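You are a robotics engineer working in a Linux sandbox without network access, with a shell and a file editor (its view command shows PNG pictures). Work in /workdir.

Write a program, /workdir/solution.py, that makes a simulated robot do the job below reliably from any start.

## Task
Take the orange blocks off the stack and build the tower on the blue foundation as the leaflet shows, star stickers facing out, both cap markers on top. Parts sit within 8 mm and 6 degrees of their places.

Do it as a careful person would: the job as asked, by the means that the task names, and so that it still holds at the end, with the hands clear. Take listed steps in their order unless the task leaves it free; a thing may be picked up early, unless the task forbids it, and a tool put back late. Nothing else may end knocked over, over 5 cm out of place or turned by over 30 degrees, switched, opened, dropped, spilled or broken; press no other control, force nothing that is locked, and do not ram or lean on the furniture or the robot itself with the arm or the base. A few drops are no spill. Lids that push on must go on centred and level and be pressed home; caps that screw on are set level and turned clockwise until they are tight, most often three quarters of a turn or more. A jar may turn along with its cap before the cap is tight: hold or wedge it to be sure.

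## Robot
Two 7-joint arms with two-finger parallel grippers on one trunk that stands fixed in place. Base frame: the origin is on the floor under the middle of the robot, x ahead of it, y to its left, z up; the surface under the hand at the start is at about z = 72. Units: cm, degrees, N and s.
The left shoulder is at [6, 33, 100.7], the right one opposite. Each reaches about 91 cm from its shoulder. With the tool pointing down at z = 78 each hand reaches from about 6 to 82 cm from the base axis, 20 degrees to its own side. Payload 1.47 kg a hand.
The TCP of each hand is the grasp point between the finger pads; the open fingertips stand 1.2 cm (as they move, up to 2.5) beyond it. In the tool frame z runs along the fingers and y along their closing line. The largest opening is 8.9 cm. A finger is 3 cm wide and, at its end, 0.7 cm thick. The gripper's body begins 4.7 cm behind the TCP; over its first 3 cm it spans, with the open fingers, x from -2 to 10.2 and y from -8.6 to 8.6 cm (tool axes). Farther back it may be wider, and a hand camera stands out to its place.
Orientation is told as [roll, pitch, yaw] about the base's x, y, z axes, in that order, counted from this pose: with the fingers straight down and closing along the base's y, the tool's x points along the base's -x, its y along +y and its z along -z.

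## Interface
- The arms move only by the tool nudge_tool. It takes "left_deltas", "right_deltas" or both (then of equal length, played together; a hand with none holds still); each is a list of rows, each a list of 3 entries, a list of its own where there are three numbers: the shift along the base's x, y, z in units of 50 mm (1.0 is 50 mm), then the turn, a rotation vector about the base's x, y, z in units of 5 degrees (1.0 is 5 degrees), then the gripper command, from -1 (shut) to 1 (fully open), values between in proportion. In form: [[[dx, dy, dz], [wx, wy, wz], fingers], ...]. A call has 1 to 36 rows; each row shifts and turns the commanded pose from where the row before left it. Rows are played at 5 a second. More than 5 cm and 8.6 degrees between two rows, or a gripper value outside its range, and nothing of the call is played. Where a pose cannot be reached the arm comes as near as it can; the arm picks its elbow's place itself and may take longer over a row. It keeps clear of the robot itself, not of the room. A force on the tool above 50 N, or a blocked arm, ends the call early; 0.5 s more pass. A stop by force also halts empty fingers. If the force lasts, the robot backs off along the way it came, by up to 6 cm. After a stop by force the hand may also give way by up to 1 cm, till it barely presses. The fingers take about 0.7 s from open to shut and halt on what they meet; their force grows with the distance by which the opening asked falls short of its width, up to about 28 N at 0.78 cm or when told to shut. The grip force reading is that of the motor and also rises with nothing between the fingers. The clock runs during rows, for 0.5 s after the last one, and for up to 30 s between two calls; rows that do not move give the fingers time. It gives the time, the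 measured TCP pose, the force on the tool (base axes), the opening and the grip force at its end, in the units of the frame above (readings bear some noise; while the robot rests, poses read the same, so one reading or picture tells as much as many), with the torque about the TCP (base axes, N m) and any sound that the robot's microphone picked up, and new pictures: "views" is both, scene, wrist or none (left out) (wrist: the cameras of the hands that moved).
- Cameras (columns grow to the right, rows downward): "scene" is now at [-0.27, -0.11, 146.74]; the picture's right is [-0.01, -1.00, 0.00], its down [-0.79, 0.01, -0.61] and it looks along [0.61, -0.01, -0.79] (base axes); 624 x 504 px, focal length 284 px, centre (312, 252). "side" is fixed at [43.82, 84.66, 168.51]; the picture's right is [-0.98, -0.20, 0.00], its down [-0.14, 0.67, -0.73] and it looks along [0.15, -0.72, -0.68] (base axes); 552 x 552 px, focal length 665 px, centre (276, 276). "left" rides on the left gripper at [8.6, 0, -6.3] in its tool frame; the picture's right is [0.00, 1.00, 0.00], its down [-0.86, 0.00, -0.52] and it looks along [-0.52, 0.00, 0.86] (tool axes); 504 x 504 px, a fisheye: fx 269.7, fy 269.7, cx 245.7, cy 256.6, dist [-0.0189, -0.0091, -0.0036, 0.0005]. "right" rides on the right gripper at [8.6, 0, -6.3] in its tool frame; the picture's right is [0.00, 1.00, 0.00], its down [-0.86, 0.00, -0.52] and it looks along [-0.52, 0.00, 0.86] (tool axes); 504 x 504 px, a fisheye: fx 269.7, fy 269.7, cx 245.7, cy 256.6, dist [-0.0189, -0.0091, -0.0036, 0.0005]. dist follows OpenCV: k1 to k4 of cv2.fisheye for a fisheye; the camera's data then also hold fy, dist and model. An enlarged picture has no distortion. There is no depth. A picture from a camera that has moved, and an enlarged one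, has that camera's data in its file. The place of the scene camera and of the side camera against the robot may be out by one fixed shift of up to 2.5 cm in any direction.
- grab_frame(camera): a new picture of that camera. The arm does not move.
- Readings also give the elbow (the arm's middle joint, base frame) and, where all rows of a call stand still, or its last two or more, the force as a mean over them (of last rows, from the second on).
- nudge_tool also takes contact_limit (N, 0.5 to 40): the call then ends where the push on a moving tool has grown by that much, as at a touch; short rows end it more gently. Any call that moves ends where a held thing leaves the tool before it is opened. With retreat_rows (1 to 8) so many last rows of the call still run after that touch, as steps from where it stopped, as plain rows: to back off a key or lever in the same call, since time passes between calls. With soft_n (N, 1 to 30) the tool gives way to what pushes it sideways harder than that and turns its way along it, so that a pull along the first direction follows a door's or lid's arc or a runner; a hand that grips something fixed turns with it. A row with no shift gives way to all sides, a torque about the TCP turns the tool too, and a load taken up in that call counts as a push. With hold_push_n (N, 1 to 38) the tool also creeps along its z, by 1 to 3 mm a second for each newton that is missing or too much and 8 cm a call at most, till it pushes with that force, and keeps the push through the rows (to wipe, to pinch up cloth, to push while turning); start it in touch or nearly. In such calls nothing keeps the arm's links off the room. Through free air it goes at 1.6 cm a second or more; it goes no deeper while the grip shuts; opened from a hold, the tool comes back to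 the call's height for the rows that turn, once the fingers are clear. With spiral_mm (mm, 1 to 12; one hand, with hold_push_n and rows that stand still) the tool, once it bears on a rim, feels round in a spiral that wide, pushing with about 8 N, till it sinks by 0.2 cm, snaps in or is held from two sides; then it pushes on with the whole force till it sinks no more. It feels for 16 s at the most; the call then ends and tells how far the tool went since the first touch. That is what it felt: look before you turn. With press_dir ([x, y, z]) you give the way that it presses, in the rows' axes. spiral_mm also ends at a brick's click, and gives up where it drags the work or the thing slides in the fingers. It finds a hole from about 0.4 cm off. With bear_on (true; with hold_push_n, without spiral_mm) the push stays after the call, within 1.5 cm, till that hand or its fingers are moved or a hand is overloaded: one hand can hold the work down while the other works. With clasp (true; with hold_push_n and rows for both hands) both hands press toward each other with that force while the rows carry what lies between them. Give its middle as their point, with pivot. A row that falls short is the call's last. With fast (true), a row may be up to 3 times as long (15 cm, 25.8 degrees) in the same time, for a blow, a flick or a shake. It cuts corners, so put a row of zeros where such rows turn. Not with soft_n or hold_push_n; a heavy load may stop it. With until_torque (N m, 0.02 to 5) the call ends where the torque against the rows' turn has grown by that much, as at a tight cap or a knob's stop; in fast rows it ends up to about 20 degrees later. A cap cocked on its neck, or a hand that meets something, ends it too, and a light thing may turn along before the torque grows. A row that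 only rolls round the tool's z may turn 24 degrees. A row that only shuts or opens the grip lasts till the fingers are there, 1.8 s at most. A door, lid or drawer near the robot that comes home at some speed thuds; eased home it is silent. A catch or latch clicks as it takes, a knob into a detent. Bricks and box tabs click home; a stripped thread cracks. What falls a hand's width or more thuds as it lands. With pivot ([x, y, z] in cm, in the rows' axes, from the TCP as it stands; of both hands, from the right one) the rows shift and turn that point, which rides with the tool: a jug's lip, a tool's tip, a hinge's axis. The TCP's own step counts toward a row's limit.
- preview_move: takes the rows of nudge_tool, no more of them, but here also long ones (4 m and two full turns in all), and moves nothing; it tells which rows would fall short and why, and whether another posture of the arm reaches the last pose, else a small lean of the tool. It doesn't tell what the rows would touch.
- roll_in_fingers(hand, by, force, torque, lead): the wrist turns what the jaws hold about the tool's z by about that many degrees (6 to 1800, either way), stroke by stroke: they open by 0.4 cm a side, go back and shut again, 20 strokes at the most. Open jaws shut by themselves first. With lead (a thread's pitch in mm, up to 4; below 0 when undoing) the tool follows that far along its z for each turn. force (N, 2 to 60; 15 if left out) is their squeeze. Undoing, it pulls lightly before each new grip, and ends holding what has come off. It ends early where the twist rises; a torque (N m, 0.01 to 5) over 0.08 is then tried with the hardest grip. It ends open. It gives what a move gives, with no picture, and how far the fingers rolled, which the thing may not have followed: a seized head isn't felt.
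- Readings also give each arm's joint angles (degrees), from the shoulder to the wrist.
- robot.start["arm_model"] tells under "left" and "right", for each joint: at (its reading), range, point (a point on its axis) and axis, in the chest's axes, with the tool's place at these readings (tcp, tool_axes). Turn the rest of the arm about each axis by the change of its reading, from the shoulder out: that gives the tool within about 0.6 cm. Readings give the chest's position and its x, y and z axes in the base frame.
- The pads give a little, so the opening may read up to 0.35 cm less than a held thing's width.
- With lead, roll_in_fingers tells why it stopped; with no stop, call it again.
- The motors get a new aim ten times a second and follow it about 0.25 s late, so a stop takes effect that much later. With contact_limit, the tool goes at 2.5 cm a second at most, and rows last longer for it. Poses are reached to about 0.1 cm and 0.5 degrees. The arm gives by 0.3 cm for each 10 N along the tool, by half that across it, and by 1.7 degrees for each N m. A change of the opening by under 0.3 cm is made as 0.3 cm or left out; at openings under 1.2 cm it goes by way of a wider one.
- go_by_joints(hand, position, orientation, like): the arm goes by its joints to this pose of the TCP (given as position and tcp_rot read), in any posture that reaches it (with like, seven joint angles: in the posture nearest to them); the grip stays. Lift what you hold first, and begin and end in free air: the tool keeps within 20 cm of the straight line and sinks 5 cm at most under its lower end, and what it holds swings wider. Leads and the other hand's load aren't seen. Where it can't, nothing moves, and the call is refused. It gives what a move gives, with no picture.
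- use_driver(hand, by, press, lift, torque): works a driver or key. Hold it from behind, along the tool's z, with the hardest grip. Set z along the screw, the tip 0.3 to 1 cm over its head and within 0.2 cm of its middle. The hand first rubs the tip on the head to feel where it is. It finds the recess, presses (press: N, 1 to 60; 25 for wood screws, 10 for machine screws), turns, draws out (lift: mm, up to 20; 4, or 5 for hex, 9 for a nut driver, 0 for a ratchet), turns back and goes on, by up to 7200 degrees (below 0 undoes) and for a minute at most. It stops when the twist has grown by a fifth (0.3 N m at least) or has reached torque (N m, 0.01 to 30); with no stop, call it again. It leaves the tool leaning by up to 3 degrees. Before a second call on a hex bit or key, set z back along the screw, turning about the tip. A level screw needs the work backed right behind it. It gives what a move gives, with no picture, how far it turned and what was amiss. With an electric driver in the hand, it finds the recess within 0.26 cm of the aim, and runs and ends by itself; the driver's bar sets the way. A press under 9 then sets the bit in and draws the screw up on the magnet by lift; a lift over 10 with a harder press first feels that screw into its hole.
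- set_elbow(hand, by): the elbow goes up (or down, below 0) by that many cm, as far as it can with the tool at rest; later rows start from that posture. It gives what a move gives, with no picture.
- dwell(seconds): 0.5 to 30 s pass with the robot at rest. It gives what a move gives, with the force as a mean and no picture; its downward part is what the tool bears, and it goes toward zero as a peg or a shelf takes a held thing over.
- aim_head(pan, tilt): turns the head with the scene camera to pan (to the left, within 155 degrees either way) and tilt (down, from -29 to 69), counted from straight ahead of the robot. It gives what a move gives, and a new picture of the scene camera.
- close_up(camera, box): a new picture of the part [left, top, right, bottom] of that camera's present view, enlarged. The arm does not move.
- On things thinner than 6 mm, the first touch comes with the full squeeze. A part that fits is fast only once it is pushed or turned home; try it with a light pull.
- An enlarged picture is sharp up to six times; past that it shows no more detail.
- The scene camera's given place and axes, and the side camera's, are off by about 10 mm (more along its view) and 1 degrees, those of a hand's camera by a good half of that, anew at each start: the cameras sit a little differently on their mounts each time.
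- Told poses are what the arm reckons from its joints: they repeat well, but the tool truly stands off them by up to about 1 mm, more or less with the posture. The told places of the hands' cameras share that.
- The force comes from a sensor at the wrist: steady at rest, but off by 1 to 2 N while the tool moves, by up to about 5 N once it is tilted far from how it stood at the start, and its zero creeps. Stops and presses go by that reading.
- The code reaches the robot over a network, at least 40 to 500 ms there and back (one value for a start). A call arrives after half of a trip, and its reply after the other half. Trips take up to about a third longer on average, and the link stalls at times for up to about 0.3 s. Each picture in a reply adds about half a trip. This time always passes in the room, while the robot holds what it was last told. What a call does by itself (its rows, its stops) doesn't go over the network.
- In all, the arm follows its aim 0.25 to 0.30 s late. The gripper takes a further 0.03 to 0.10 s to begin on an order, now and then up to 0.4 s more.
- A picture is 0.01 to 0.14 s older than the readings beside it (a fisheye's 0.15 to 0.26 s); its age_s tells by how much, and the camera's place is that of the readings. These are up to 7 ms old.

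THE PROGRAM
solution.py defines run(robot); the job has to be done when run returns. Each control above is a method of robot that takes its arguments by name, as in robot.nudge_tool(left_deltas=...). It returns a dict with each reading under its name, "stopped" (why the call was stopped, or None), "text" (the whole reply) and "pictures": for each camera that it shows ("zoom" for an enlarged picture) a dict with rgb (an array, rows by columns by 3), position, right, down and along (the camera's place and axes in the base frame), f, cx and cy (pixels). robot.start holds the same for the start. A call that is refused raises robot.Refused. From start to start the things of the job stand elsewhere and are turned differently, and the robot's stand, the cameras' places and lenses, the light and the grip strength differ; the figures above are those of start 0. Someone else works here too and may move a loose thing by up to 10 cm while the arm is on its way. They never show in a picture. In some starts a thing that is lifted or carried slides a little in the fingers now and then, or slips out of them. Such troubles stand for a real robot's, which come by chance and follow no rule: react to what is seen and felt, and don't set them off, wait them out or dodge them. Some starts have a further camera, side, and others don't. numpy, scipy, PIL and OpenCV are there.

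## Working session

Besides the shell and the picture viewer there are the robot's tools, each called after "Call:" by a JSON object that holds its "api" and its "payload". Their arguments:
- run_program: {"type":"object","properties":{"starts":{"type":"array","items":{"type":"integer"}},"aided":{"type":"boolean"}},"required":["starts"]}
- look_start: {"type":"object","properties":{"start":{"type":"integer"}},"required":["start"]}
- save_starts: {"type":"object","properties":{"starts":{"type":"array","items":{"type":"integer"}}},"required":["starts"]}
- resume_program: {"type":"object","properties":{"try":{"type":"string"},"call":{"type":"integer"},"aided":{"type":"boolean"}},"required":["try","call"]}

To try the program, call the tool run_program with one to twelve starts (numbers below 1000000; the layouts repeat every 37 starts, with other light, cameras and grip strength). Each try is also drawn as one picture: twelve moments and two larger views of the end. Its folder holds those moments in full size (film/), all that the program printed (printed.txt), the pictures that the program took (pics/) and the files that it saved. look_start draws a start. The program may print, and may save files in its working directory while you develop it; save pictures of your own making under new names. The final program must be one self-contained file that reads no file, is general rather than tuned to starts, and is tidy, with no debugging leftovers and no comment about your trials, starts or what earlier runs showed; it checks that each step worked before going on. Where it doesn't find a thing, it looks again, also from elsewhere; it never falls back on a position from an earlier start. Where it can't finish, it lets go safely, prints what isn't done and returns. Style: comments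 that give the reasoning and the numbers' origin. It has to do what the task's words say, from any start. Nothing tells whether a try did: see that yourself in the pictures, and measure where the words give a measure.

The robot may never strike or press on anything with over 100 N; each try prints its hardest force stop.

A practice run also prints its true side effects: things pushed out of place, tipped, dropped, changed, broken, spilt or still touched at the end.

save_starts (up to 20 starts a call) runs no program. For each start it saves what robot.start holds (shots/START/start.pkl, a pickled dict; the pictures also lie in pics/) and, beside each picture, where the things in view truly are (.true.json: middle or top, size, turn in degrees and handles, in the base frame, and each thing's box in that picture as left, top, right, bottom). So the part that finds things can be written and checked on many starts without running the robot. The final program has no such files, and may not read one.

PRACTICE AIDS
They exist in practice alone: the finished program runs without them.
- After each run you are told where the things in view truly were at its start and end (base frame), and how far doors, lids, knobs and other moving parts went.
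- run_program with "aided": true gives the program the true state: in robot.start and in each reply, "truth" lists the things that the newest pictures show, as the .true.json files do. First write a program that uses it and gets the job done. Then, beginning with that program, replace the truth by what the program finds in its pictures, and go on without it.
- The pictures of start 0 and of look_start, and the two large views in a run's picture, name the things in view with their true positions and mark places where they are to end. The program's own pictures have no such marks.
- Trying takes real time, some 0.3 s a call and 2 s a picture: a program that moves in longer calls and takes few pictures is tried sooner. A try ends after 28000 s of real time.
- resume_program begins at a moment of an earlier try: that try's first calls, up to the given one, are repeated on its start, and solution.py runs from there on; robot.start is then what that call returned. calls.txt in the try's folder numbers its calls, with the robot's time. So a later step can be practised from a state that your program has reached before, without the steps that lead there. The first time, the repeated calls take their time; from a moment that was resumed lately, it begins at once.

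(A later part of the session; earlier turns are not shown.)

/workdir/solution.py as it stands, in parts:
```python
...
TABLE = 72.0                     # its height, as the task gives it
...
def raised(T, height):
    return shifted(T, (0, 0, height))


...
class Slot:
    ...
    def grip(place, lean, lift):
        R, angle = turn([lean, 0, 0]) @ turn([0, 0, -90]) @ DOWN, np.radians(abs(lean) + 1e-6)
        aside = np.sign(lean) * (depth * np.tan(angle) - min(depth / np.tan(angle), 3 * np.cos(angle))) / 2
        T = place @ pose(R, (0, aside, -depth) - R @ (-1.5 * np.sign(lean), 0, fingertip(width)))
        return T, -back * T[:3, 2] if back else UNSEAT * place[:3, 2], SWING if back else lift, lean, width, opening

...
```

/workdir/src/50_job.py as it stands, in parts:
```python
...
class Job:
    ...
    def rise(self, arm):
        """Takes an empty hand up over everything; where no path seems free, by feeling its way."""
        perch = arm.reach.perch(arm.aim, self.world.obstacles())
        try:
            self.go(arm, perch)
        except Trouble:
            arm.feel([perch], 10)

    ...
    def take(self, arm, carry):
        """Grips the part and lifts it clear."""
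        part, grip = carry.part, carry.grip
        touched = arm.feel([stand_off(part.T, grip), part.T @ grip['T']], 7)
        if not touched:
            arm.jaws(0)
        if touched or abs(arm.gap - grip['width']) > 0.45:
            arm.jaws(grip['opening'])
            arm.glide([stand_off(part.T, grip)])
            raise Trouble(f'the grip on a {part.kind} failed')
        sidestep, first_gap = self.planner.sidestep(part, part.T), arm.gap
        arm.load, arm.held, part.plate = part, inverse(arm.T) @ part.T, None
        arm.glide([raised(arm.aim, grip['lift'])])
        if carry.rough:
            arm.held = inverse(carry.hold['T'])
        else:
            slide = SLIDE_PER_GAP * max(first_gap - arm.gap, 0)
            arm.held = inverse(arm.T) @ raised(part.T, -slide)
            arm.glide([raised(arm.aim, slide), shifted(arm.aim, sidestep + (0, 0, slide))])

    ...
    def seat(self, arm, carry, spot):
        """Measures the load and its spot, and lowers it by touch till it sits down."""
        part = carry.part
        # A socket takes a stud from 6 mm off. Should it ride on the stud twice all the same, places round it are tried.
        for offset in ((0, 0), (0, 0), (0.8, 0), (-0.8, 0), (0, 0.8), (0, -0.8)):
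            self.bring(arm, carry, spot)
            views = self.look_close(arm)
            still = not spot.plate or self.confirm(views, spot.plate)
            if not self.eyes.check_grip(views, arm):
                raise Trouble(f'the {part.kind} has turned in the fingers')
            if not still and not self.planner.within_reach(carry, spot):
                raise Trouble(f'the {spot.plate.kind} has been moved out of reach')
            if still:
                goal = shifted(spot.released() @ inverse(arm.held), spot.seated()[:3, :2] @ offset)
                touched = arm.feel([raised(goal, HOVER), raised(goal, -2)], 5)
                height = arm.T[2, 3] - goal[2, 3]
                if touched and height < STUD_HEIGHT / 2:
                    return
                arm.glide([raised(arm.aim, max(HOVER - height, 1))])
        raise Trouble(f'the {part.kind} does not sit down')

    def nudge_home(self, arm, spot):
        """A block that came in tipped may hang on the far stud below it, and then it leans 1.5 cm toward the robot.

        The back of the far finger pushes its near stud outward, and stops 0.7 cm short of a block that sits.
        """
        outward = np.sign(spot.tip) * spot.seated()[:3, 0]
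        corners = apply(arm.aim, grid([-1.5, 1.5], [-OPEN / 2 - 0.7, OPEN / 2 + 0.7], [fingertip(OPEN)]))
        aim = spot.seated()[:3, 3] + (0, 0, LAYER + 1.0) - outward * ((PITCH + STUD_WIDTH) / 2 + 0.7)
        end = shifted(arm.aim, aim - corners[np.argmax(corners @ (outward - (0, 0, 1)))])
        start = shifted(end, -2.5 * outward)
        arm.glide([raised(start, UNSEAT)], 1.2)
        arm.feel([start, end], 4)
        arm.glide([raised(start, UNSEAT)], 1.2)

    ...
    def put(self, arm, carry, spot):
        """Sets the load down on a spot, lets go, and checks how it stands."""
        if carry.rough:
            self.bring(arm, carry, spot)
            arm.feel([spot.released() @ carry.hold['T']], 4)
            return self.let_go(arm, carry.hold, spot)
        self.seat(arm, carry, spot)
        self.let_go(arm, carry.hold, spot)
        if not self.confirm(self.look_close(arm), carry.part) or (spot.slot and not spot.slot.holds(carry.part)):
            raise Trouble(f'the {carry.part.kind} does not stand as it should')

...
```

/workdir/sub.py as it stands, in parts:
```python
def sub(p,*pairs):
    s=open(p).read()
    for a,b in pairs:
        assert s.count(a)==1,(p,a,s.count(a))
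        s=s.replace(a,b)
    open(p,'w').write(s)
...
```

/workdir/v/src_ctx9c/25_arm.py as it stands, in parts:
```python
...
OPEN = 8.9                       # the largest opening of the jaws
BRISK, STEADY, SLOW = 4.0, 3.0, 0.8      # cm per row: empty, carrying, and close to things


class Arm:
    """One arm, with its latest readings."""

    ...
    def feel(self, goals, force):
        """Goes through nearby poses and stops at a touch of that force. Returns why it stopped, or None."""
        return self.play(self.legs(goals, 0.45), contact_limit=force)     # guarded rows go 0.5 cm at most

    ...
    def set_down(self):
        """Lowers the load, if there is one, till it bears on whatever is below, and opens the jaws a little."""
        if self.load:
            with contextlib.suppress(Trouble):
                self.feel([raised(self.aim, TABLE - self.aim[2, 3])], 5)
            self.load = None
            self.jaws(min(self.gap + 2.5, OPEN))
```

```bash
cd /workdir && cat build.sh && cat dev/hooks.py && cat dev/sabotage.py && cat sub.py
```

```text
#!/bin/bash
# build.sh [aided|dev]: concatenates src/*.py into solution.py
cd /workdir
case "$1" in
  aided) cat src/10_head.py src/20_motion.py src/22_joints.py src/25_arm.py dev/aided.py src/40_plan.py src/50_job.py dev/log.py > solution.py;;
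  dev) cat src/*.py dev/hooks.py > solution.py;;
  sab) cat src/*.py dev/hooks.py dev/sabotage.py > solution.py;;
  *) cat src/*.py > solution.py;;
esac
python3 -c "import ast;ast.parse(open('solution.py').read())"


# ================================================================ dev hooks (never in the final file)
import json as _json, pickle as _pickle, time as _time, inspect as _inspect
_KIND={'practice block':'block','starred practice block':'block','cap marker':'cap','foundation plate':'foundation','stack plate':'stack','leaflet':'leaflet'}
class _D: truth=[]; n=0; t=0; job=None; t0=_time.time()
class Logged:
    def __init__(s,robot):
        s.r=robot; s.start=robot.start; s.Refused=robot.Refused; s.f=open('log.jsonl','w'); s.n=0
    def __getattr__(s,name):
        def call(**k):
            try: r=getattr(s.r,name)(**k)
            except s.Refused as e:
                print('   refused',name,str(e)[:200]); raise
            s.n+=1; s.last=r; _D.t=r.get('t',_D.t)
            if r.get('truth') and name=='grab_frame': _D.truth=r['truth']
            rec={a:b for a,b in r.items() if a not in('pictures','text','truth')}
            rec['extra']=[x for x in r['text'].split('\n') if not x.startswith(('left_','right_','t:','chest','head'))]
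            rec['truth']=[(t['name'],t['centre'],t['yaw'],t['tilt']) for t in r.get('truth') or []]
            s.f.write(_json.dumps(dict(n=s.n,call=name,args=k,reply=rec),default=lambda o:np.asarray(o).tolist())+'\n'); s.f.flush()
            return r
        return call
_look=Eyes.look
def _look2(s,arm):
    v=_look(s,arm); r=s.robot.last; p=dict(r['pictures'][arm.hand]); _D.n+=1
    p['png']=cv2.imencode('.png',p.pop('rgb'))[1]; W=s.world.parts
    rec=dict(p=p,T=arm.T,gap=arm.gap,hand=arm.hand,truth=r.get('truth') or [],where='/'.join(f.function for f in _inspect.stack()[1:3]),call=s.robot.n,
             parts=[(q.kind,q.T.copy(),q.starred) for q in W],plates=[W.index(q.plate) if q.plate in W else None for q in W],handled=[q.handled for q in W],
             mounts={h:c.mount for h,c in s.cameras.items()},
             arms={h:dict(T=a.T,gap=a.gap,angles=a.angles,held=a.held,load=W.index(a.load) if a.load in W else None) for h,a in s.arms.items()})
    _pickle.dump(rec,open(f'look{_D.n:03d}.pkl','wb')); v.truth=rec['truth']; return v
Eyes.look=_look2
def _err(part,views):
    c=[t for v in views for t in v.truth if _KIND.get(t['name'])==part.kind]
    if not c or part.kind=='leaflet': return 'n/a'
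    h=(BODY[part.kind][2]+(STUD_HEIGHT if part.kind!='cap' else 0))/2; m=apply(part.T,[(0,0,h)])[0]
    t=min(c,key=lambda t:np.linalg.norm(m-t['centre'])); e=m-t['centre']
    dy=wrap(yaw_of(part.T)-t['yaw']-(90 if part.kind in('block','stack') else 0),90 if part.kind=='cap' else 180)
    return f"err {e[0]:.2f} {e[1]:.2f} {e[2]:.2f} yaw {dy:.1f} tilt {tilt_of(part.T):.0f}/{t['tilt']}"+(' BIG' if np.linalg.norm(e[:2 if part.kind=='foundation' else 3])>0.5 else '')
def _wrap(cls,name,after):
    f=getattr(cls,name)
    def g(s,*a,**k):
        t=_time.process_time(); r=f(s,*a,**k); after(s,r,_time.process_time()-t,*a,**k); return r
    setattr(cls,name,g)
_wrap(Eyes,'choose',lambda s,r,*a:setattr(s,'last',r))
def _agree(s,part): return '%.2f/%d'%agreement(s.last,[part])+(' grp %.2f'%agreement(s.last,s.world.group(part.plate or part))[0])
_wrap(Eyes,'confirm',lambda s,r,dt,views,part:print(f'   [{_D.n}] confirm',part.kind,'ok' if r else 'FAILED',_err(part,views),_agree(s,part),f'{dt:.1f}s'))
_wrap(Eyes,'check_grip',lambda s,r,dt,views,arm,*a:print(f'   [{_D.n}] grip','ok' if r else 'FAILED',_err(arm.load,views),_agree(s,arm.load),'gap',arm.gap,f'{dt:.1f}s'))
def _rev(s,r,dt,views,*a):
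    print(f'   [{_D.n}] review, missing',[p.kind for p in r],f'{dt:.1f}s')
    for p in s.world.parts:
        e=_err(p,views)
        if 'BIG' in e or p.kind=='foundation' or (p.kind in GRIPS and p.astray()): print('      ',p.kind,p.T[:3,3].round(1),e,'on',p.plate and p.plate.kind,'astray' if p.astray() else '',turn_vector(p.T[:3,:3]).round(0) if p.astray() else '')
_wrap(Eyes,'review',_rev)
def _plan(s,c,dt):
    if c is None: print('next: nothing',f'{dt:.1f}s'); return
    print(f"t={_D.t:.0f} call {_D.job.eyes.robot.n} next: {c.hand} {c.part.kind}{'*'*c.part.starred} {c.part.T[:3,3].round(1)} lean {c.grip['lean']:.0f} w {c.grip['width']} tip {c.spot.tip} ->",c.spot.slot.name if c.spot.slot else ('rest',c.spot.seated()[:3,3].round(1),round(tilt_of(c.spot.seated()))),f'{dt:.1f}s')
_wrap(Planner,'next_carry',_plan)
_wrap(Job,'__init__',lambda s,*a:setattr(_D,'job',s))
_wrap(Arm,'feel',lambda s,r,dt,goals,f:r and print('      touch',round(s.T[2,3]-goals[-1][2,3],2),'above goal;',r[:60]))
def _verdict(robot):
    """the tower by the truth"""
    T={}
    for cam in('left','right','scene'):
        for t in robot.grab_frame(camera=cam).get('truth') or []: T[(t['name'],tuple(t['centre']))]=t
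    T=list(T.values()); F=[t for t in T if t['name'].startswith('found')]
    if not F: return
    F=upright(*F[0]['centre'][:2],TABLE,wrap(F[0]['yaw']+90,180)-90); out=[]
    for slot in sum(tower_steps(),[]):
        P=F@slot.T; h=(BODY[slot.kind][2]+(STUD_HEIGHT if slot.kind!='cap' else 0))/2; m=apply(P,[(0,0,h)])[0]
        c=[t for t in T if _KIND[t['name']]==slot.kind and t['name'].startswith('star')==slot.starred]
        out.append(min([np.linalg.norm(m-t['centre']) for t in c]+[99]))
    st=[bool(np.dot((np.cos(np.radians(t['yaw'])),np.sin(np.radians(t['yaw']))),np.subtract(t['centre'][:2],F[:2,3]))>4) for t in T if t['name'].startswith('star')]
    print('verdict',np.round(out,2).tolist(),st)
_run=run
def run(robot):
    with open('out.txt','w',buffering=1) as f, contextlib.redirect_stdout(f):
        try:
            robot=Logged(robot); _run(robot); print('done t',round(_D.t),'real',round(_time.time()-_D.t0),'looks',_D.n); _verdict(robot)
        except Exception:
            import traceback; print(traceback.format_exc())
    print('\n'.join(l[:160] for l in open('out.txt').read().split('\n') if any(w in l for w in('SABO','Looking','Stopping','done','Error','nowhere','verdict','stands')))[-700:])

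# ---- sabotage: lets go of some loads on their way
_bring=Job.bring
class _S: rng=None; n=0; plan=None
def _bring2(s,arm,carry,spot):
    if _S.rng is None:
        _S.rng=np.random.default_rng(int(abs(s.world.foundation.T[0,3])*1000)); _S.plan={'block':int(_S.rng.integers(1,11)),'cap':int(_S.rng.integers(1,3))}
    kind=carry.part.kind
    if not carry.rough and not getattr(carry,'seen',0):
        carry.seen=1; _S.plan[kind]-=1
        if _S.plan[kind]==0:
            hover,hull,obstacles=s.planner.errand(carry,arm.held,spot)
            path=arm.reach.route(arm.angles,arm.aim,hover,hull,obstacles,1.1,1.5)
            if path is not None:
                length,at=measured(path); share=_S.rng.uniform(.12,.6)
                arm.follow(at(np.linspace(0,share*length,40)),STEADY)
                print(f'SABOTAGE {kind} at',carry.part.T[:3,3].round(1),f'share {share:.2f}'); arm.load=None; arm.jaws(carry.hold['opening'])
                raise Trouble('sabotage')
    return _bring(s,arm,carry,spot)
Job.bring=_bring2
def sub(p,*pairs):
    s=open(p).read()
    for a,b in pairs:
        assert s.count(a)==1,(p,a,s.count(a))
        s=s.replace(a,b)
    open(p,'w').write(s)
def cut(p,a,b,new):
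    s=open(p).read(); i=s.index(a); j=s.index(b,i) if b else len(s)
    open(p,'w').write(s[:i]+new+s[j:])
```

```bash
cd /workdir && cp -r src v/src_ctx10a && python3 - <<'E'
from sub import sub
sub('src/25_arm.py',
("""BRISK, STEADY, SLOW = 4.0, 3.0, 0.8      # cm per row: empty, carrying, and close to things
""","""BRISK, STEADY, SLOW = 4.0, 3.0, 0.8      # cm per row: empty, carrying, and close to things
# Pushes (N) that count as a touch. The force reads up to 2 N off while the tool moves, so the lightest is twice that.
# A part is seated with a little more, to slide it down its studs; an empty hand that should meet nothing, with more yet.
LIGHT, SEATING, BUMP = 4, 5, 7
"""),
("self.feel([raised(self.aim, TABLE - self.aim[2, 3])], 5)","self.feel([raised(self.aim, TABLE - self.aim[2, 3])], SEATING)"))
sub('src/50_job.py',
("arm.feel([perch], 10)","arm.feel([perch], 1.5 * BUMP)                    # it may have to slip out past something"),
("part.T @ grip['T']], 7)","part.T @ grip['T']], BUMP)"),
("raised(goal, -2)], 5)","raised(goal, -2)], SEATING)"),
("arm.feel([start, end], 4)","arm.feel([start, end], LIGHT)"),
("carry.hold['T']], 4)","carry.hold['T']], LIGHT)"))
E
./build.sh && awk 'length>120' solution.py; grep -n "LIGHT\|SEATING\|BUMP" solution.py; ./build.sh dev
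```

```text
# A part is seated with a little more, to slide it down its studs; an empty hand that should meet nothing, with more yet.
587:LIGHT, SEATING, BUMP = 4, 5, 7
684:                self.feel([raised(self.aim, TABLE - self.aim[2, 3])], SEATING)
1787:            arm.feel([perch], 1.5 * BUMP)                    # it may have to slip out past something
1881:        touched = arm.feel([stand_off(part.T, grip), part.T @ grip['T']], BUMP)
1923:                touched = arm.feel([raised(goal, HOVER), raised(goal, -2)], SEATING)
1941:        arm.feel([start, end], LIGHT)
1958:            arm.feel([spot.released() @ carry.hold['T']], LIGHT)
```

```bash
cd /workdir && python3 - <<'E'
from sub import sub
sub('src/25_arm.py',
("# A part is seated with a little more, to slide it down its studs; an empty hand that should meet nothing, with more yet.",
 "# A part is seated with a little more, to slide it down its studs, and an empty hand may just brush a stud or a rim."))
E
./build.sh && awk 'length>120' solution.py; ./build.sh dev
```

```text
(no output)
```

Call:
{"api": "run_program", "payload": {"starts": [420,421,422,423,424,425,426,427,428,429,430,431], "aided": true}}

```text
start 420: the program ran to its end; ended at 993 s after 440 calls; force stops 0; side effects: none; picture: runs/023_start420/film.png
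truly, at the start (base frame, cm): foundation plate middle [45.5, -31.9, 74.8], turned 84.0 degrees; practice block middle [53.1, 22.1, 91.5], turned -89.0 degrees; practice block middle [73.8, 22.4, 91.5], turned -89.0 degrees; practice block middle [53.0, 32.5, 91.5], turned -89.0 degrees; practice block middle [73.6, 32.7, 91.5], turned -89.0 degrees; practice block middle [53.1, 22.1, 81.3], turned -89.0 degrees; practice block middle [73.8, 22.4, 81.3], turned -89.0 degrees; practice block middle [53.0, 32.5, 81.3], turned -89.0 degrees; practice block middle [73.6, 32.7, 81.3], turned -89.0 degrees; starred practice block middle [53.2, 11.8, 81.3], turned -89.0 degrees; starred practice block middle [73.9, 12.1, 81.3], turned -89.0 degrees; cap marker middle [49.2, -66.0, 76.7], turned 126.0 degrees; cap marker middle [79.4, -28.2, 76.7], turned -23.0 degrees
truly, at the end (base frame, cm): foundation plate middle [45.5, -31.9, 74.8], turned 84.0 degrees; practice block middle [43.9, -47.3, 81.3], turned -96.0 degrees; practice block middle [44.8, -37.2, 81.3], turned -97.0 degrees; practice block middle [46.0, -26.9, 81.3], turned -96.0 degrees; practice block middle [47.2, -16.5, 81.3], turned -96.0 degrees; practice block middle [49.6, -42.6, 91.5], turned 174.0 degrees; practice block middle [51.9, -22.3, 91.5], turned 174.0 degrees; practice block middle [39.1, -41.7, 91.5], turned -6.0 degrees; practice block middle [41.5, -21.1, 91.5], turned 174.0 degrees; starred practice block middle [50.7, -32.6, 101.7], turned -6.0 degrees; starred practice block middle [40.4, -31.3, 101.7], turned 174.0 degrees; cap marker middle [39.7, -36.5, 110.2], turned 174.0 degrees; cap marker middle [51.1, -27.3, 110.2], turned -6.0 degrees
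Looking again, as the grip on a cap failed.
Looking again, as the block has no free path.
The tower stands as the leaflet shows.
done t 992 real 1727 looks 166
verdict [0.1, 0.14, 0.25, 0.06, 0.23, 0.11, 0.07, 0.23, 0.19, 0.08, 0.12, 0.17] [True, True]

start 421: the program ran to its end; ended at 873 s after 354 calls; force stops 0; side effects: none; picture: runs/023_start421/film.png
truly, at the start (base frame, cm): foundation plate middle [69.8, -13.3, 74.8], turned -163.0 degrees; practice block middle [46.6, 34.0, 91.5], turned -91.0 degrees; practice block middle [67.2, 33.6, 91.5], turned -91.0 degrees; practice block middle [46.8, 44.3, 91.5], turned -91.0 degrees; practice block middle [67.4, 44.0, 91.5], turned -91.0 degrees; practice block middle [46.6, 34.0, 81.3], turned -91.0 degrees; practice block middle [67.2, 33.6, 81.3], turned -91.0 degrees; practice block middle [46.8, 44.3, 81.3], turned -91.0 degrees; practice block middle [67.4, 44.0, 81.3], turned -91.0 degrees; starred practice block middle [46.4, 23.7, 81.3], turned -91.0 degrees; starred practice block middle [67.0, 23.3, 81.3], turned -91.0 degrees; cap marker middle [41.3, -46.0, 76.7], turned -4.0 degrees; cap marker middle [65.6, -49.0, 76.7], turned -28.0 degrees
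truly, at the end (base frame, cm): foundation plate middle [69.8, -13.3, 74.8], turned -163.0 degrees; practice block middle [84.5, -8.7, 81.3], turned -164.0 degrees; practice block middle [74.7, -11.7, 81.3], turned -164.0 degrees; practice block middle [55.1, -17.6, 81.3], turned -163.0 degrees; practice block middle [64.8, -14.6, 81.3], turned -163.0 degrees; practice block middle [61.3, -21.2, 91.5], turned -73.0 degrees; practice block middle [80.8, -15.3, 91.5], turned -74.0 degrees; practice block middle [58.3, -11.5, 91.5], turned -73.0 degrees; practice block middle [78.1, -5.5, 91.5], turned -73.0 degrees; starred practice block middle [68.2, -8.3, 101.7], turned 107.0 degrees; starred practice block middle [71.4, -18.4, 101.7], turned -73.0 degrees; cap marker middle [63.4, -9.8, 110.2], turned 17.0 degrees; cap marker middle [76.2, -16.8, 110.2], turned 17.0 degrees
The tower stands as the leaflet shows.
done t 871 real 1527 looks 132
verdict [0.12, 0.11, 0.22, 0.24, 0.37, 0.17, 0.15, 0.19, 0.21, 0.13, 0.13, 0.13] [True, True]

start 422: the program ran to its end; ended at 764 s after 392 calls; force stops 0; side effects: none; picture: runs/023_start422/film.png
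truly, at the start (base frame, cm): foundation plate middle [68.3, -7.0, 74.8], turned -38.0 degrees; practice block middle [50.8, 39.3, 91.5], turned -100.0 degrees; practice block middle [71.1, 35.8, 91.5], turned -100.0 degrees; practice block middle [52.6, 49.5, 91.5], turned -100.0 degrees; practice block middle [72.9, 46.0, 91.5], turned -100.0 degrees; practice block middle [50.8, 39.3, 81.3], turned -100.0 degrees; practice block middle [71.1, 35.8, 81.3], turned -100.0 degrees; practice block middle [52.6, 49.5, 81.3], turned -100.0 degrees; practice block middle [72.9, 46.0, 81.3], turned -100.0 degrees; starred practice block middle [49.0, 29.2, 81.3], turned -100.0 degrees; starred practice block middle [69.4, 25.6, 81.3], turned -100.0 degrees; cap marker middle [39.6, -42.0, 76.7], turned 82.0 degrees; cap marker middle [64.2, -37.7, 76.7], turned -53.0 degrees
truly, at the end (base frame, cm): foundation plate middle [68.3, -7.0, 74.8], turned -38.0 degrees; practice block middle [80.4, -16.4, 81.3], turned 141.0 degrees; practice block middle [72.3, -10.3, 81.3], turned -39.0 degrees; practice block middle [64.1, -3.9, 81.3], turned 142.0 degrees; practice block middle [56.1, 2.5, 81.3], turned 142.0 degrees; practice block middle [79.5, -9.2, 91.5], turned -128.0 degrees; practice block middle [63.3, 3.6, 91.5], turned -128.0 degrees; practice block middle [73.3, -17.3, 91.5], turned -128.0 degrees; practice block middle [56.8, -4.5, 91.5], turned -128.0 degrees; starred practice block middle [65.0, -10.9, 101.7], turned -128.0 degrees; starred practice block middle [71.4, -2.7, 101.7], turned 52.0 degrees; cap marker middle [67.2, 0.2, 110.2], turned 142.0 degrees; cap marker middle [69.2, -14.2, 110.2], turned -38.0 degrees
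The tower stands as the leaflet shows.
done t 764 real 1503 looks 144
verdict [0.06, 0.17, 0.15, 0.14, 0.21, 0.13, 0.31, 0.12, 0.26, 0.21, 0.24, 0.1] [True, True]

start 423: the program ran to its end; ended at 1256 s after 564 calls; force stops 0; side effects: tower block2 is still touched; picture: runs/023_start423/film.png
truly, at the start (base frame, cm): foundation plate middle [64.8, -25.8, 74.8], turned 1.0 degrees; practice block middle [43.8, 21.9, 91.5], turned -110.0 degrees; practice block middle [63.2, 14.9, 91.5], turned -110.0 degrees; practice block middle [47.3, 31.6, 91.5], turned -110.0 degrees; practice block middle [66.7, 24.6, 91.5], turned -110.0 degrees; practice block middle [43.8, 21.9, 81.3], turned -110.0 degrees; practice block middle [63.2, 14.9, 81.3], turned -110.0 degrees; practice block middle [47.3, 31.6, 81.3], turned -110.0 degrees; practice block middle [66.7, 24.6, 81.3], turned -110.0 degrees; starred practice block middle [40.3, 12.2, 81.3], turned -110.0 degrees; starred practice block middle [59.7, 5.2, 81.3], turned -110.0 degrees; cap marker middle [29.7, -33.6, 76.7], turned 160.0 degrees; cap marker middle [57.0, -59.3, 76.7], turned 158.0 degrees
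truly, at the end (base frame, cm): foundation plate middle [64.8, -25.8, 74.8], turned 1.0 degrees; practice block middle [80.1, -25.7, 81.3], turned -179.0 degrees; practice block middle [70.0, -25.9, 81.3], turned -179.0 degrees; practice block middle [22.9, 12.2, 78.2], turned -176.0 degrees; practice block middle [59.6, -26.1, 81.3], turned -180.0 degrees; practice block middle [49.1, -26.2, 81.3], turned -179.0 degrees; practice block middle [54.3, -31.0, 91.5], turned -89.0 degrees; practice block middle [74.9, -30.8, 91.5], turned -88.0 degrees; practice block middle [74.7, -20.4, 91.5], turned -89.0 degrees; starred practice block middle [48.5, 0.5, 81.3], turned -102.0 degrees; starred practice block middle [68.7, -4.1, 81.3], turned -102.0 degrees; cap marker middle [29.6, -33.6, 76.7], turned 160.0 degrees; cap marker middle [57.0, -59.3, 76.7], turned 158.0 degrees
Looking again, as the foundation does not show where it should.
A block is nowhere to be seen.
A block is nowhere to be seen.
Looking again, as the block has been moved.
Looking again, as the right arm cannot change its posture.
Looking again, as the right arm fell short by 18.7 cm and 0 degrees.
Looking again, as the right arm cannot change its posture.
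Not done: step 4, block 2; step 5, back starred block; step 5, front starred block; step 6, back cap; step 6, front cap.
done t 1256 real 2601 looks 214
verdict [0.23, 0.2, 0.22, 0.29, 0.29, 0.32, 0.32, 10.17, 33.96, 26.61, 45.91, 46.82] [False, False]

start 424: the program ran to its end; ended at 863 s after 381 calls; force stops 0; side effects: none; picture: runs/023_start424/film.png
truly, at the start (base frame, cm): foundation plate middle [56.3, -5.5, 74.8], turned 19.0 degrees; practice block middle [55.0, 40.8, 91.5], turned -98.0 degrees; practice block middle [75.4, 37.8, 91.5], turned -98.0 degrees; practice block middle [56.5, 51.0, 91.5], turned -98.0 degrees; practice block middle [76.9, 48.1, 91.5], turned -98.0 degrees; practice block middle [55.0, 40.8, 81.3], turned -98.0 degrees; practice block middle [75.4, 37.8, 81.3], turned -98.0 degrees; practice block middle [56.5, 51.0, 81.3], turned -98.0 degrees; practice block middle [76.9, 48.1, 81.3], turned -98.0 degrees; starred practice block middle [53.5, 30.5, 81.3], turned -98.0 degrees; starred practice block middle [74.0, 27.6, 81.3], turned -98.0 degrees; cap marker middle [46.4, -45.1, 76.7], turned 137.0 degrees; cap marker middle [63.9, -43.1, 76.7], turned -109.0 degrees
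truly, at the end (base frame, cm): foundation plate middle [56.3, -5.5, 74.8], turned 19.0 degrees; practice block middle [41.6, -10.5, 81.3], turned -161.0 degrees; practice block middle [61.1, -3.6, 81.3], turned -161.0 degrees; practice block middle [51.2, -7.1, 81.3], turned -161.0 degrees; practice block middle [70.8, -0.3, 81.3], turned -161.0 degrees; practice block middle [67.4, -7.1, 91.5], turned -71.0 degrees; practice block middle [48.2, -13.8, 91.5], turned -71.0 degrees; practice block middle [64.0, 2.9, 91.5], turned -71.0 degrees; practice block middle [44.6, -3.9, 91.5], turned -71.0 degrees; starred practice block middle [54.2, -0.5, 101.7], turned 109.0 degrees; starred practice block middle [57.7, -10.6, 101.7], turned -71.0 degrees; cap marker middle [49.6, -2.1, 110.2], turned -161.0 degrees; cap marker middle [62.6, -8.6, 110.2], turned -71.0 degrees
Looking again, as a block slipped out of the left hand.
The tower stands as the leaflet shows.
done t 862 real 1583 looks 144
verdict [0.21, 0.24, 0.25, 0.11, 0.33, 0.1, 0.41, 0.3, 0.36, 0.45, 0.28, 0.28] [True, True]

start 425: the program ran to its end; ended at 848 s after 351 calls; force stops 0; side effects: none; picture: runs/023_start425/film.png
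truly, at the start (base frame, cm): foundation plate middle [73.0, -10.3, 74.8], turned 90.0 degrees; practice block middle [49.5, 32.3, 91.5], turned -86.0 degrees; practice block middle [70.1, 33.9, 91.5], turned -86.0 degrees; practice block middle [48.7, 42.6, 91.5], turned -86.0 degrees; practice block middle [69.3, 44.2, 91.5], turned -86.0 degrees; practice block middle [49.5, 32.3, 81.3], turned -86.0 degrees; practice block middle [70.1, 33.9, 81.3], turned -86.0 degrees; practice block middle [48.7, 42.6, 81.3], turned -86.0 degrees; practice block middle [69.3, 44.2, 81.3], turned -86.0 degrees; starred practice block middle [50.3, 22.0, 81.3], turned -86.0 degrees; starred practice block middle [70.9, 23.6, 81.3], turned -86.0 degrees; cap marker middle [36.7, -49.8, 76.7], turned 71.0 degrees; cap marker middle [57.2, -44.7, 76.7], turned -64.0 degrees
truly, at the end (base frame, cm): foundation plate middle [73.0, -10.3, 74.8], turned 90.0 degrees; practice block middle [72.8, -25.8, 81.3], turned -90.0 degrees; practice block middle [72.8, -15.6, 81.3], turned -90.0 degrees; practice block middle [72.9, 5.2, 81.3], turned -90.0 degrees; practice block middle [73.1, -5.2, 81.3], turned -91.0 degrees; practice block middle [78.1, -20.6, 91.5], turned 180.0 degrees; practice block middle [78.1, 0.0, 91.5], turned 180.0 degrees; practice block middle [67.9, 0.2, 91.5], turned 180.0 degrees; practice block middle [67.7, -20.5, 91.5], turned 180.0 degrees; starred practice block middle [78.2, -10.3, 101.7], turned 0.0 degrees; starred practice block middle [67.7, -10.1, 101.7], turned 179.0 degrees; cap marker middle [67.7, -15.4, 110.2], turned 179.0 degrees; cap marker middle [78.0, -5.3, 110.2], turned -1.0 degrees
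The tower stands as the leaflet shows.
done t 846 real 1491 looks 132
verdict [0.12, 0.12, 0.25, 0.21, 0.07, 0.07, 0.21, 0.19, 0.07, 0.25, 0.23, 0.19] [True, True]

start 426: the program ran to its end; ended at 749 s after 380 calls; force stops 0; side effects: none; picture: runs/023_start426/film.png
truly, at the start (base frame, cm): foundation plate middle [50.5, -22.7, 74.8], turned 1.0 degrees; practice block middle [47.2, 18.4, 91.5], turned -81.0 degrees; practice block middle [67.6, 21.7, 91.5], turned -81.0 degrees; practice block middle [45.6, 28.6, 91.5], turned -81.0 degrees; practice block middle [66.0, 31.9, 91.5], turned -81.0 degrees; practice block middle [47.2, 18.4, 81.3], turned -81.0 degrees; practice block middle [67.6, 21.7, 81.3], turned -81.0 degrees; practice block middle [45.6, 28.6, 81.3], turned -81.0 degrees; practice block middle [66.0, 31.9, 81.3], turned -81.0 degrees; starred practice block middle [48.9, 8.3, 81.3], turned -81.0 degrees; starred practice block middle [69.2, 11.5, 81.3], turned -81.0 degrees; cap marker middle [46.5, -48.3, 76.7], turned 140.0 degrees; cap marker middle [58.9, -61.3, 76.7], turned 102.0 degrees
truly, at the end (base frame, cm): foundation plate middle [50.5, -22.7, 74.8], turned 1.0 degrees; practice block middle [66.1, -22.2, 81.3], turned -179.0 degrees; practice block middle [55.9, -22.6, 81.3], turned -179.0 degrees; practice block middle [45.4, -22.7, 81.3], turned -179.0 degrees; practice block middle [35.0, -22.8, 81.3], turned -179.0 degrees; practice block middle [60.8, -27.6, 91.5], turned -89.0 degrees; practice block middle [60.7, -17.3, 91.5], turned -89.0 degrees; practice block middle [40.3, -27.9, 91.5], turned -89.0 degrees; practice block middle [40.1, -17.7, 91.5], turned -89.0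 degrees; starred practice block middle [50.8, -27.7, 101.7], turned -89.0 degrees; starred practice block middle [50.5, -17.4, 101.7], turned 91.0 degrees; cap marker middle [55.8, -27.8, 110.2], turned -179.0 degrees; cap marker middle [45.2, -17.7, 110.2], turned -179.0 degrees
Looking again, as the grip on a cap failed.
The tower stands as the leaflet shows.
done t 749 real 1464 looks 144
verdict [0.28, 0.26, 0.11, 0.18, 0.12, 0.14, 0.09, 0.06, 0.26, 0.18, 0.12, 0.13] [True, True]

start 427: the program ran to its end; ended at 709 s after 309 calls; force stops 0; side effects: none; picture: runs/023_start427/film.png
truly, at the start (base frame, cm): foundation plate middle [67.9, -15.0, 74.8], turned 92.0 degrees; practice block middle [49.9, 35.9, 91.5], turned -95.0 degrees; practice block middle [70.4, 34.0, 91.5], turned -95.0 degrees; practice block middle [50.9, 46.2, 91.5], turned -95.0 degrees; practice block middle [71.4, 44.2, 91.5], turned -95.0 degrees; practice block middle [49.9, 35.9, 81.3], turned -95.0 degrees; practice block middle [70.4, 34.0, 81.3], turned -95.0 degrees; practice block middle [50.9, 46.2, 81.3], turned -95.0 degrees; practice block middle [71.4, 44.2, 81.3], turned -95.0 degrees; starred practice block middle [48.9, 25.7, 81.3], turned -95.0 degrees; starred practice block middle [69.5, 23.7, 81.3], turned -95.0 degrees; cap marker middle [42.5, -45.5, 76.7], turned 103.0 degrees; cap marker middle [40.4, -23.4, 76.7], turned 148.0 degrees
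truly, at the end (base frame, cm): foundation plate middle [67.9, -15.0, 74.8], turned 92.0 degrees; practice block middle [68.4, -30.4, 81.3], turned -88.0 degrees; practice block middle [67.9, -20.3, 81.3], turned -88.0 degrees; practice block middle [67.6, -10.1, 81.3], turned -88.0 degrees; practice block middle [67.3, 0.2, 81.3], turned -89.0 degrees; practice block middle [73.4, -25.0, 91.5], turned -178.0 degrees; practice block middle [72.6, -4.7, 91.5], turned -178.0 degrees; practice block middle [62.4, -4.9, 91.5], turned -178.0 degrees; practice block middle [63.0, -25.3, 91.5], turned -178.0 degrees; starred practice block middle [73.0, -14.8, 101.7], turned 2.0 degrees; starred practice block middle [66.7, 11.8, 79.7], turned -89.0 degrees; cap marker middle [42.5, -45.5, 76.7], turned 103.0 degrees; cap marker middle [40.4, -23.4, 76.7], turned 148.0 degrees
Looking again, as a block slipped out of the left hand.
Not done: step 5, front starred block; step 6, back cap; step 6, front cap.
done t 708 real 1291 looks 116
verdict [0.25, 0.28, 0.24, 0.08, 0.2, 0.12, 0.05, 0.21, 0.07, 10.25, 48.7, 40.57] [True, False]

start 428: the program ran to its end; ended at 982 s after 412 calls; force stops 0; side effects: none; picture: runs/023_start428/film.png
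truly, at the start (base frame, cm): foundation plate middle [54.6, -1.5, 74.8], turned -44.0 degrees; practice block middle [50.8, 42.6, 91.5], turned -82.0 degrees; practice block middle [71.2, 45.5, 91.5], turned -82.0 degrees; practice block middle [49.3, 52.8, 91.5], turned -82.0 degrees; practice block middle [69.8, 55.7, 91.5], turned -82.0 degrees; practice block middle [50.8, 42.6, 81.3], turned -82.0 degrees; practice block middle [71.2, 45.5, 81.3], turned -82.0 degrees; practice block middle [49.3, 52.8, 81.3], turned -82.0 degrees; practice block middle [69.8, 55.7, 81.3], turned -82.0 degrees; starred practice block middle [52.3, 32.3, 81.3], turned -82.0 degrees; starred practice block middle [72.7, 35.3, 81.3], turned -82.0 degrees; cap marker middle [46.3, -32.5, 76.7], turned -56.0 degrees; cap marker middle [62.1, -32.6, 76.7], turned -33.0 degrees
truly, at the end (base frame, cm): foundation plate middle [54.6, -1.5, 74.8], turned -44.0 degrees; practice block middle [65.8, -12.4, 81.3], turned 136.0 degrees; practice block middle [58.3, -5.3, 81.3], turned -44.0 degrees; practice block middle [51.0, 1.9, 81.3], turned 136.0 degrees; practice block middle [43.7, 9.1, 81.3], turned 136.0 degrees; practice block middle [43.8, 1.9, 91.5], turned -134.0 degrees; practice block middle [65.7, -4.9, 91.5], turned -134.0 degrees; practice block middle [50.9, 9.5, 91.5], turned -134.0 degrees; practice block middle [58.4, -12.4, 91.5], turned -134.0 degrees; starred practice block middle [58.3, 2.3, 101.7], turned 46.0 degrees; starred practice block middle [51.1, -5.1, 101.7], turned -134.0 degrees; cap marker middle [54.4, 5.7, 110.2], turned -44.0 degrees; cap marker middle [54.7, -8.7, 110.2], turned -44.0 degrees
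Looking again, as the block does not show where it should.
Looking again, as the grip on a block failed.
The tower stands as the leaflet shows.
done t 981 real 1690 looks 156
verdict [0.26, 0.21, 0.23, 0.19, 0.2, 0.13, 0.2, 0.07, 0.16, 0.14, 0.15, 0.13] [True, True]

start 429: the program ran to its end; ended at 815 s after 413 calls; force stops 0; side effects: none; picture: runs/023_start429/film.png
truly, at the start (base frame, cm): foundation plate middle [47.6, -12.6, 74.8], turned -114.0 degrees; practice block middle [42.6, 36.7, 91.5], turned -102.0 degrees; practice block middle [62.7, 32.4, 91.5], turned -102.0 degrees; practice block middle [44.7, 46.8, 91.5], turned -102.0 degrees; practice block middle [64.9, 42.5, 91.5], turned -102.0 degrees; practice block middle [42.6, 36.7, 81.3], turned -102.0 degrees; practice block middle [62.7, 32.4, 81.3], turned -102.0 degrees; practice block middle [44.7, 46.8, 81.3], turned -102.0 degrees; practice block middle [64.9, 42.5, 81.3], turned -102.0 degrees; starred practice block middle [40.4, 26.6, 81.3], turned -102.0 degrees; starred practice block middle [60.6, 22.3, 81.3], turned -102.0 degrees; cap marker middle [41.2, -51.9, 76.7], turned 120.0 degrees; cap marker middle [59.4, -57.0, 76.7], turned 63.0 degrees
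truly, at the end (base frame, cm): foundation plate middle [47.6, -12.6, 74.8], turned -114.0 degrees; practice block middle [49.8, -8.0, 81.3], turned -114.0 degrees; practice block middle [54.0, 1.4, 81.3], turned -114.0 degrees; practice block middle [41.4, -26.7, 81.3], turned -113.0 degrees; practice block middle [45.6, -17.2, 81.3], turned -114.0 degrees; practice block middle [48.4, -24.1, 91.5], turned 156.0 degrees; practice block middle [56.6, -5.1, 91.5], turned 156.0 degrees; practice block middle [38.8, -19.9, 91.5], turned 156.0 degrees; practice block middle [47.2, -1.2, 91.5], turned 156.0 degrees; starred practice block middle [52.7, -14.6, 101.7], turned -24.0 degrees; starred practice block middle [43.0, -10.4, 101.7], turned 156.0 degrees; cap marker middle [41.1, -15.3, 110.2], turned 156.0 degrees; cap marker middle [54.5, -10.2, 110.2], turned 156.0 degrees
Looking again, as a block slipped out of the left hand.
Looking again, as a block slipped out of the right hand.
The tower stands as the leaflet shows.
done t 815 real 1582 looks 156
verdict [0.17, 0.16, 0.15, 0.1, 0.22, 0.29, 0.16, 0.11, 0.41, 0.16, 0.25, 0.33] [True, True]

start 430: the program ran to its end; ended at 695 s after 347 calls; force stops 0; side effects: none; picture: runs/023_start430/film.png
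truly, at the start (base frame, cm): foundation plate middle [61.1, -8.0, 74.8], turned 15.0 degrees; practice block middle [47.3, 31.8, 91.5], turned -99.0 degrees; practice block middle [67.7, 28.6, 91.5], turned -99.0 degrees; practice block middle [48.9, 42.0, 91.5], turned -99.0 degrees; practice block middle [69.3, 38.8, 91.5], turned -99.0 degrees; practice block middle [47.3, 31.8, 81.3], turned -99.0 degrees; practice block middle [67.7, 28.6, 81.3], turned -99.0 degrees; practice block middle [48.9, 42.0, 81.3], turned -99.0 degrees; practice block middle [69.3, 38.8, 81.3], turned -99.0 degrees; starred practice block middle [45.7, 21.7, 81.3], turned -99.0 degrees; starred practice block middle [66.1, 18.4, 81.3], turned -99.0 degrees; cap marker middle [49.9, -36.8, 76.7], turned -61.0 degrees; cap marker middle [68.3, -33.1, 76.7], turned 165.0 degrees
truly, at the end (base frame, cm): foundation plate middle [61.1, -8.0, 74.8], turned 15.0 degrees; practice block middle [56.0, -9.2, 81.3], turned -165.0 degrees; practice block middle [76.0, -3.8, 81.3], turned -165.0 degrees; practice block middle [46.1, -11.9, 81.3], turned -165.0 degrees; practice block middle [66.1, -6.5, 81.3], turned -165.0 degrees; practice block middle [52.4, -15.4, 91.5], turned -75.0 degrees; practice block middle [72.3, -10.3, 91.5], turned -75.0 degrees; practice block middle [49.8, -5.6, 91.5], turned -75.0 degrees; practice block middle [69.6, -0.3, 91.5], turned -75.0 degrees; starred practice block middle [62.3, -12.8, 101.7], turned -75.0 degrees; starred practice block middle [59.6, -2.9, 101.7], turned 105.0 degrees; cap marker middle [54.8, -4.3, 110.2], turned 15.0 degrees; cap marker middle [67.4, -11.4, 110.2], turned -165.0 degrees
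The tower stands as the leaflet shows.
done t 694 real 1361 looks 132
verdict [0.21, 0.18, 0.19, 0.13, 0.1, 0.26, 0.14, 0.11, 0.22, 0.21, 0.26, 0.12] [True, True]

start 431: the program ran to its end; ended at 731 s after 352 calls; force stops 0; side effects: none; picture: runs/023_start431/film.png
truly, at the start (base frame, cm): foundation plate middle [59.8, -20.4, 74.8], turned 72.0 degrees; practice block middle [46.6, 26.3, 91.5], turned -87.0 degrees; practice block middle [67.2, 27.3, 91.5], turned -87.0 degrees; practice block middle [46.1, 36.6, 91.5], turned -87.0 degrees; practice block middle [66.7, 37.6, 91.5], turned -87.0 degrees; practice block middle [46.6, 26.3, 81.3], turned -87.0 degrees; practice block middle [67.2, 27.3, 81.3], turned -87.0 degrees; practice block middle [46.1, 36.6, 81.3], turned -87.0 degrees; practice block middle [66.7, 37.6, 81.3], turned -87.0 degrees; starred practice block middle [47.1, 16.0, 81.3], turned -87.0 degrees; starred practice block middle [67.7, 17.0, 81.3], turned -87.0 degrees; cap marker middle [50.8, -59.6, 76.7], turned 5.0 degrees; cap marker middle [71.1, -54.3, 76.7], turned -108.0 degrees
truly, at the end (base frame, cm): foundation plate middle [59.8, -20.4, 74.8], turned 72.0 degrees; practice block middle [55.1, -34.9, 81.3], turned -108.0 degrees; practice block middle [58.1, -25.2, 81.3], turned -108.0 degrees; practice block middle [64.6, -5.6, 81.3], turned -108.0 degrees; practice block middle [61.3, -15.4, 81.3], turned -108.0 degrees; practice block middle [61.4, -31.5, 91.5], turned 162.0 degrees; practice block middle [68.0, -12.2, 91.5], turned 161.0 degrees; practice block middle [51.7, -28.6, 91.5], turned 162.0 degrees; practice block middle [58.0, -8.9, 91.5], turned 162.0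 degrees; starred practice block middle [64.6, -21.8, 101.7], turned -18.0 degrees; starred practice block middle [54.7, -18.7, 101.7], turned 162.0 degrees; cap marker middle [53.2, -23.5, 110.2], turned 72.0 degrees; cap marker middle [66.1, -16.9, 110.2], turned -108.0 degrees
The tower stands as the leaflet shows.
done t 731 real 1418 looks 132
verdict [0.12, 0.15, 0.15, 0.21, 0.13, 0.31, 0.15, 0.05, 0.22, 0.23, 0.29, 0.25] [True, True]
```

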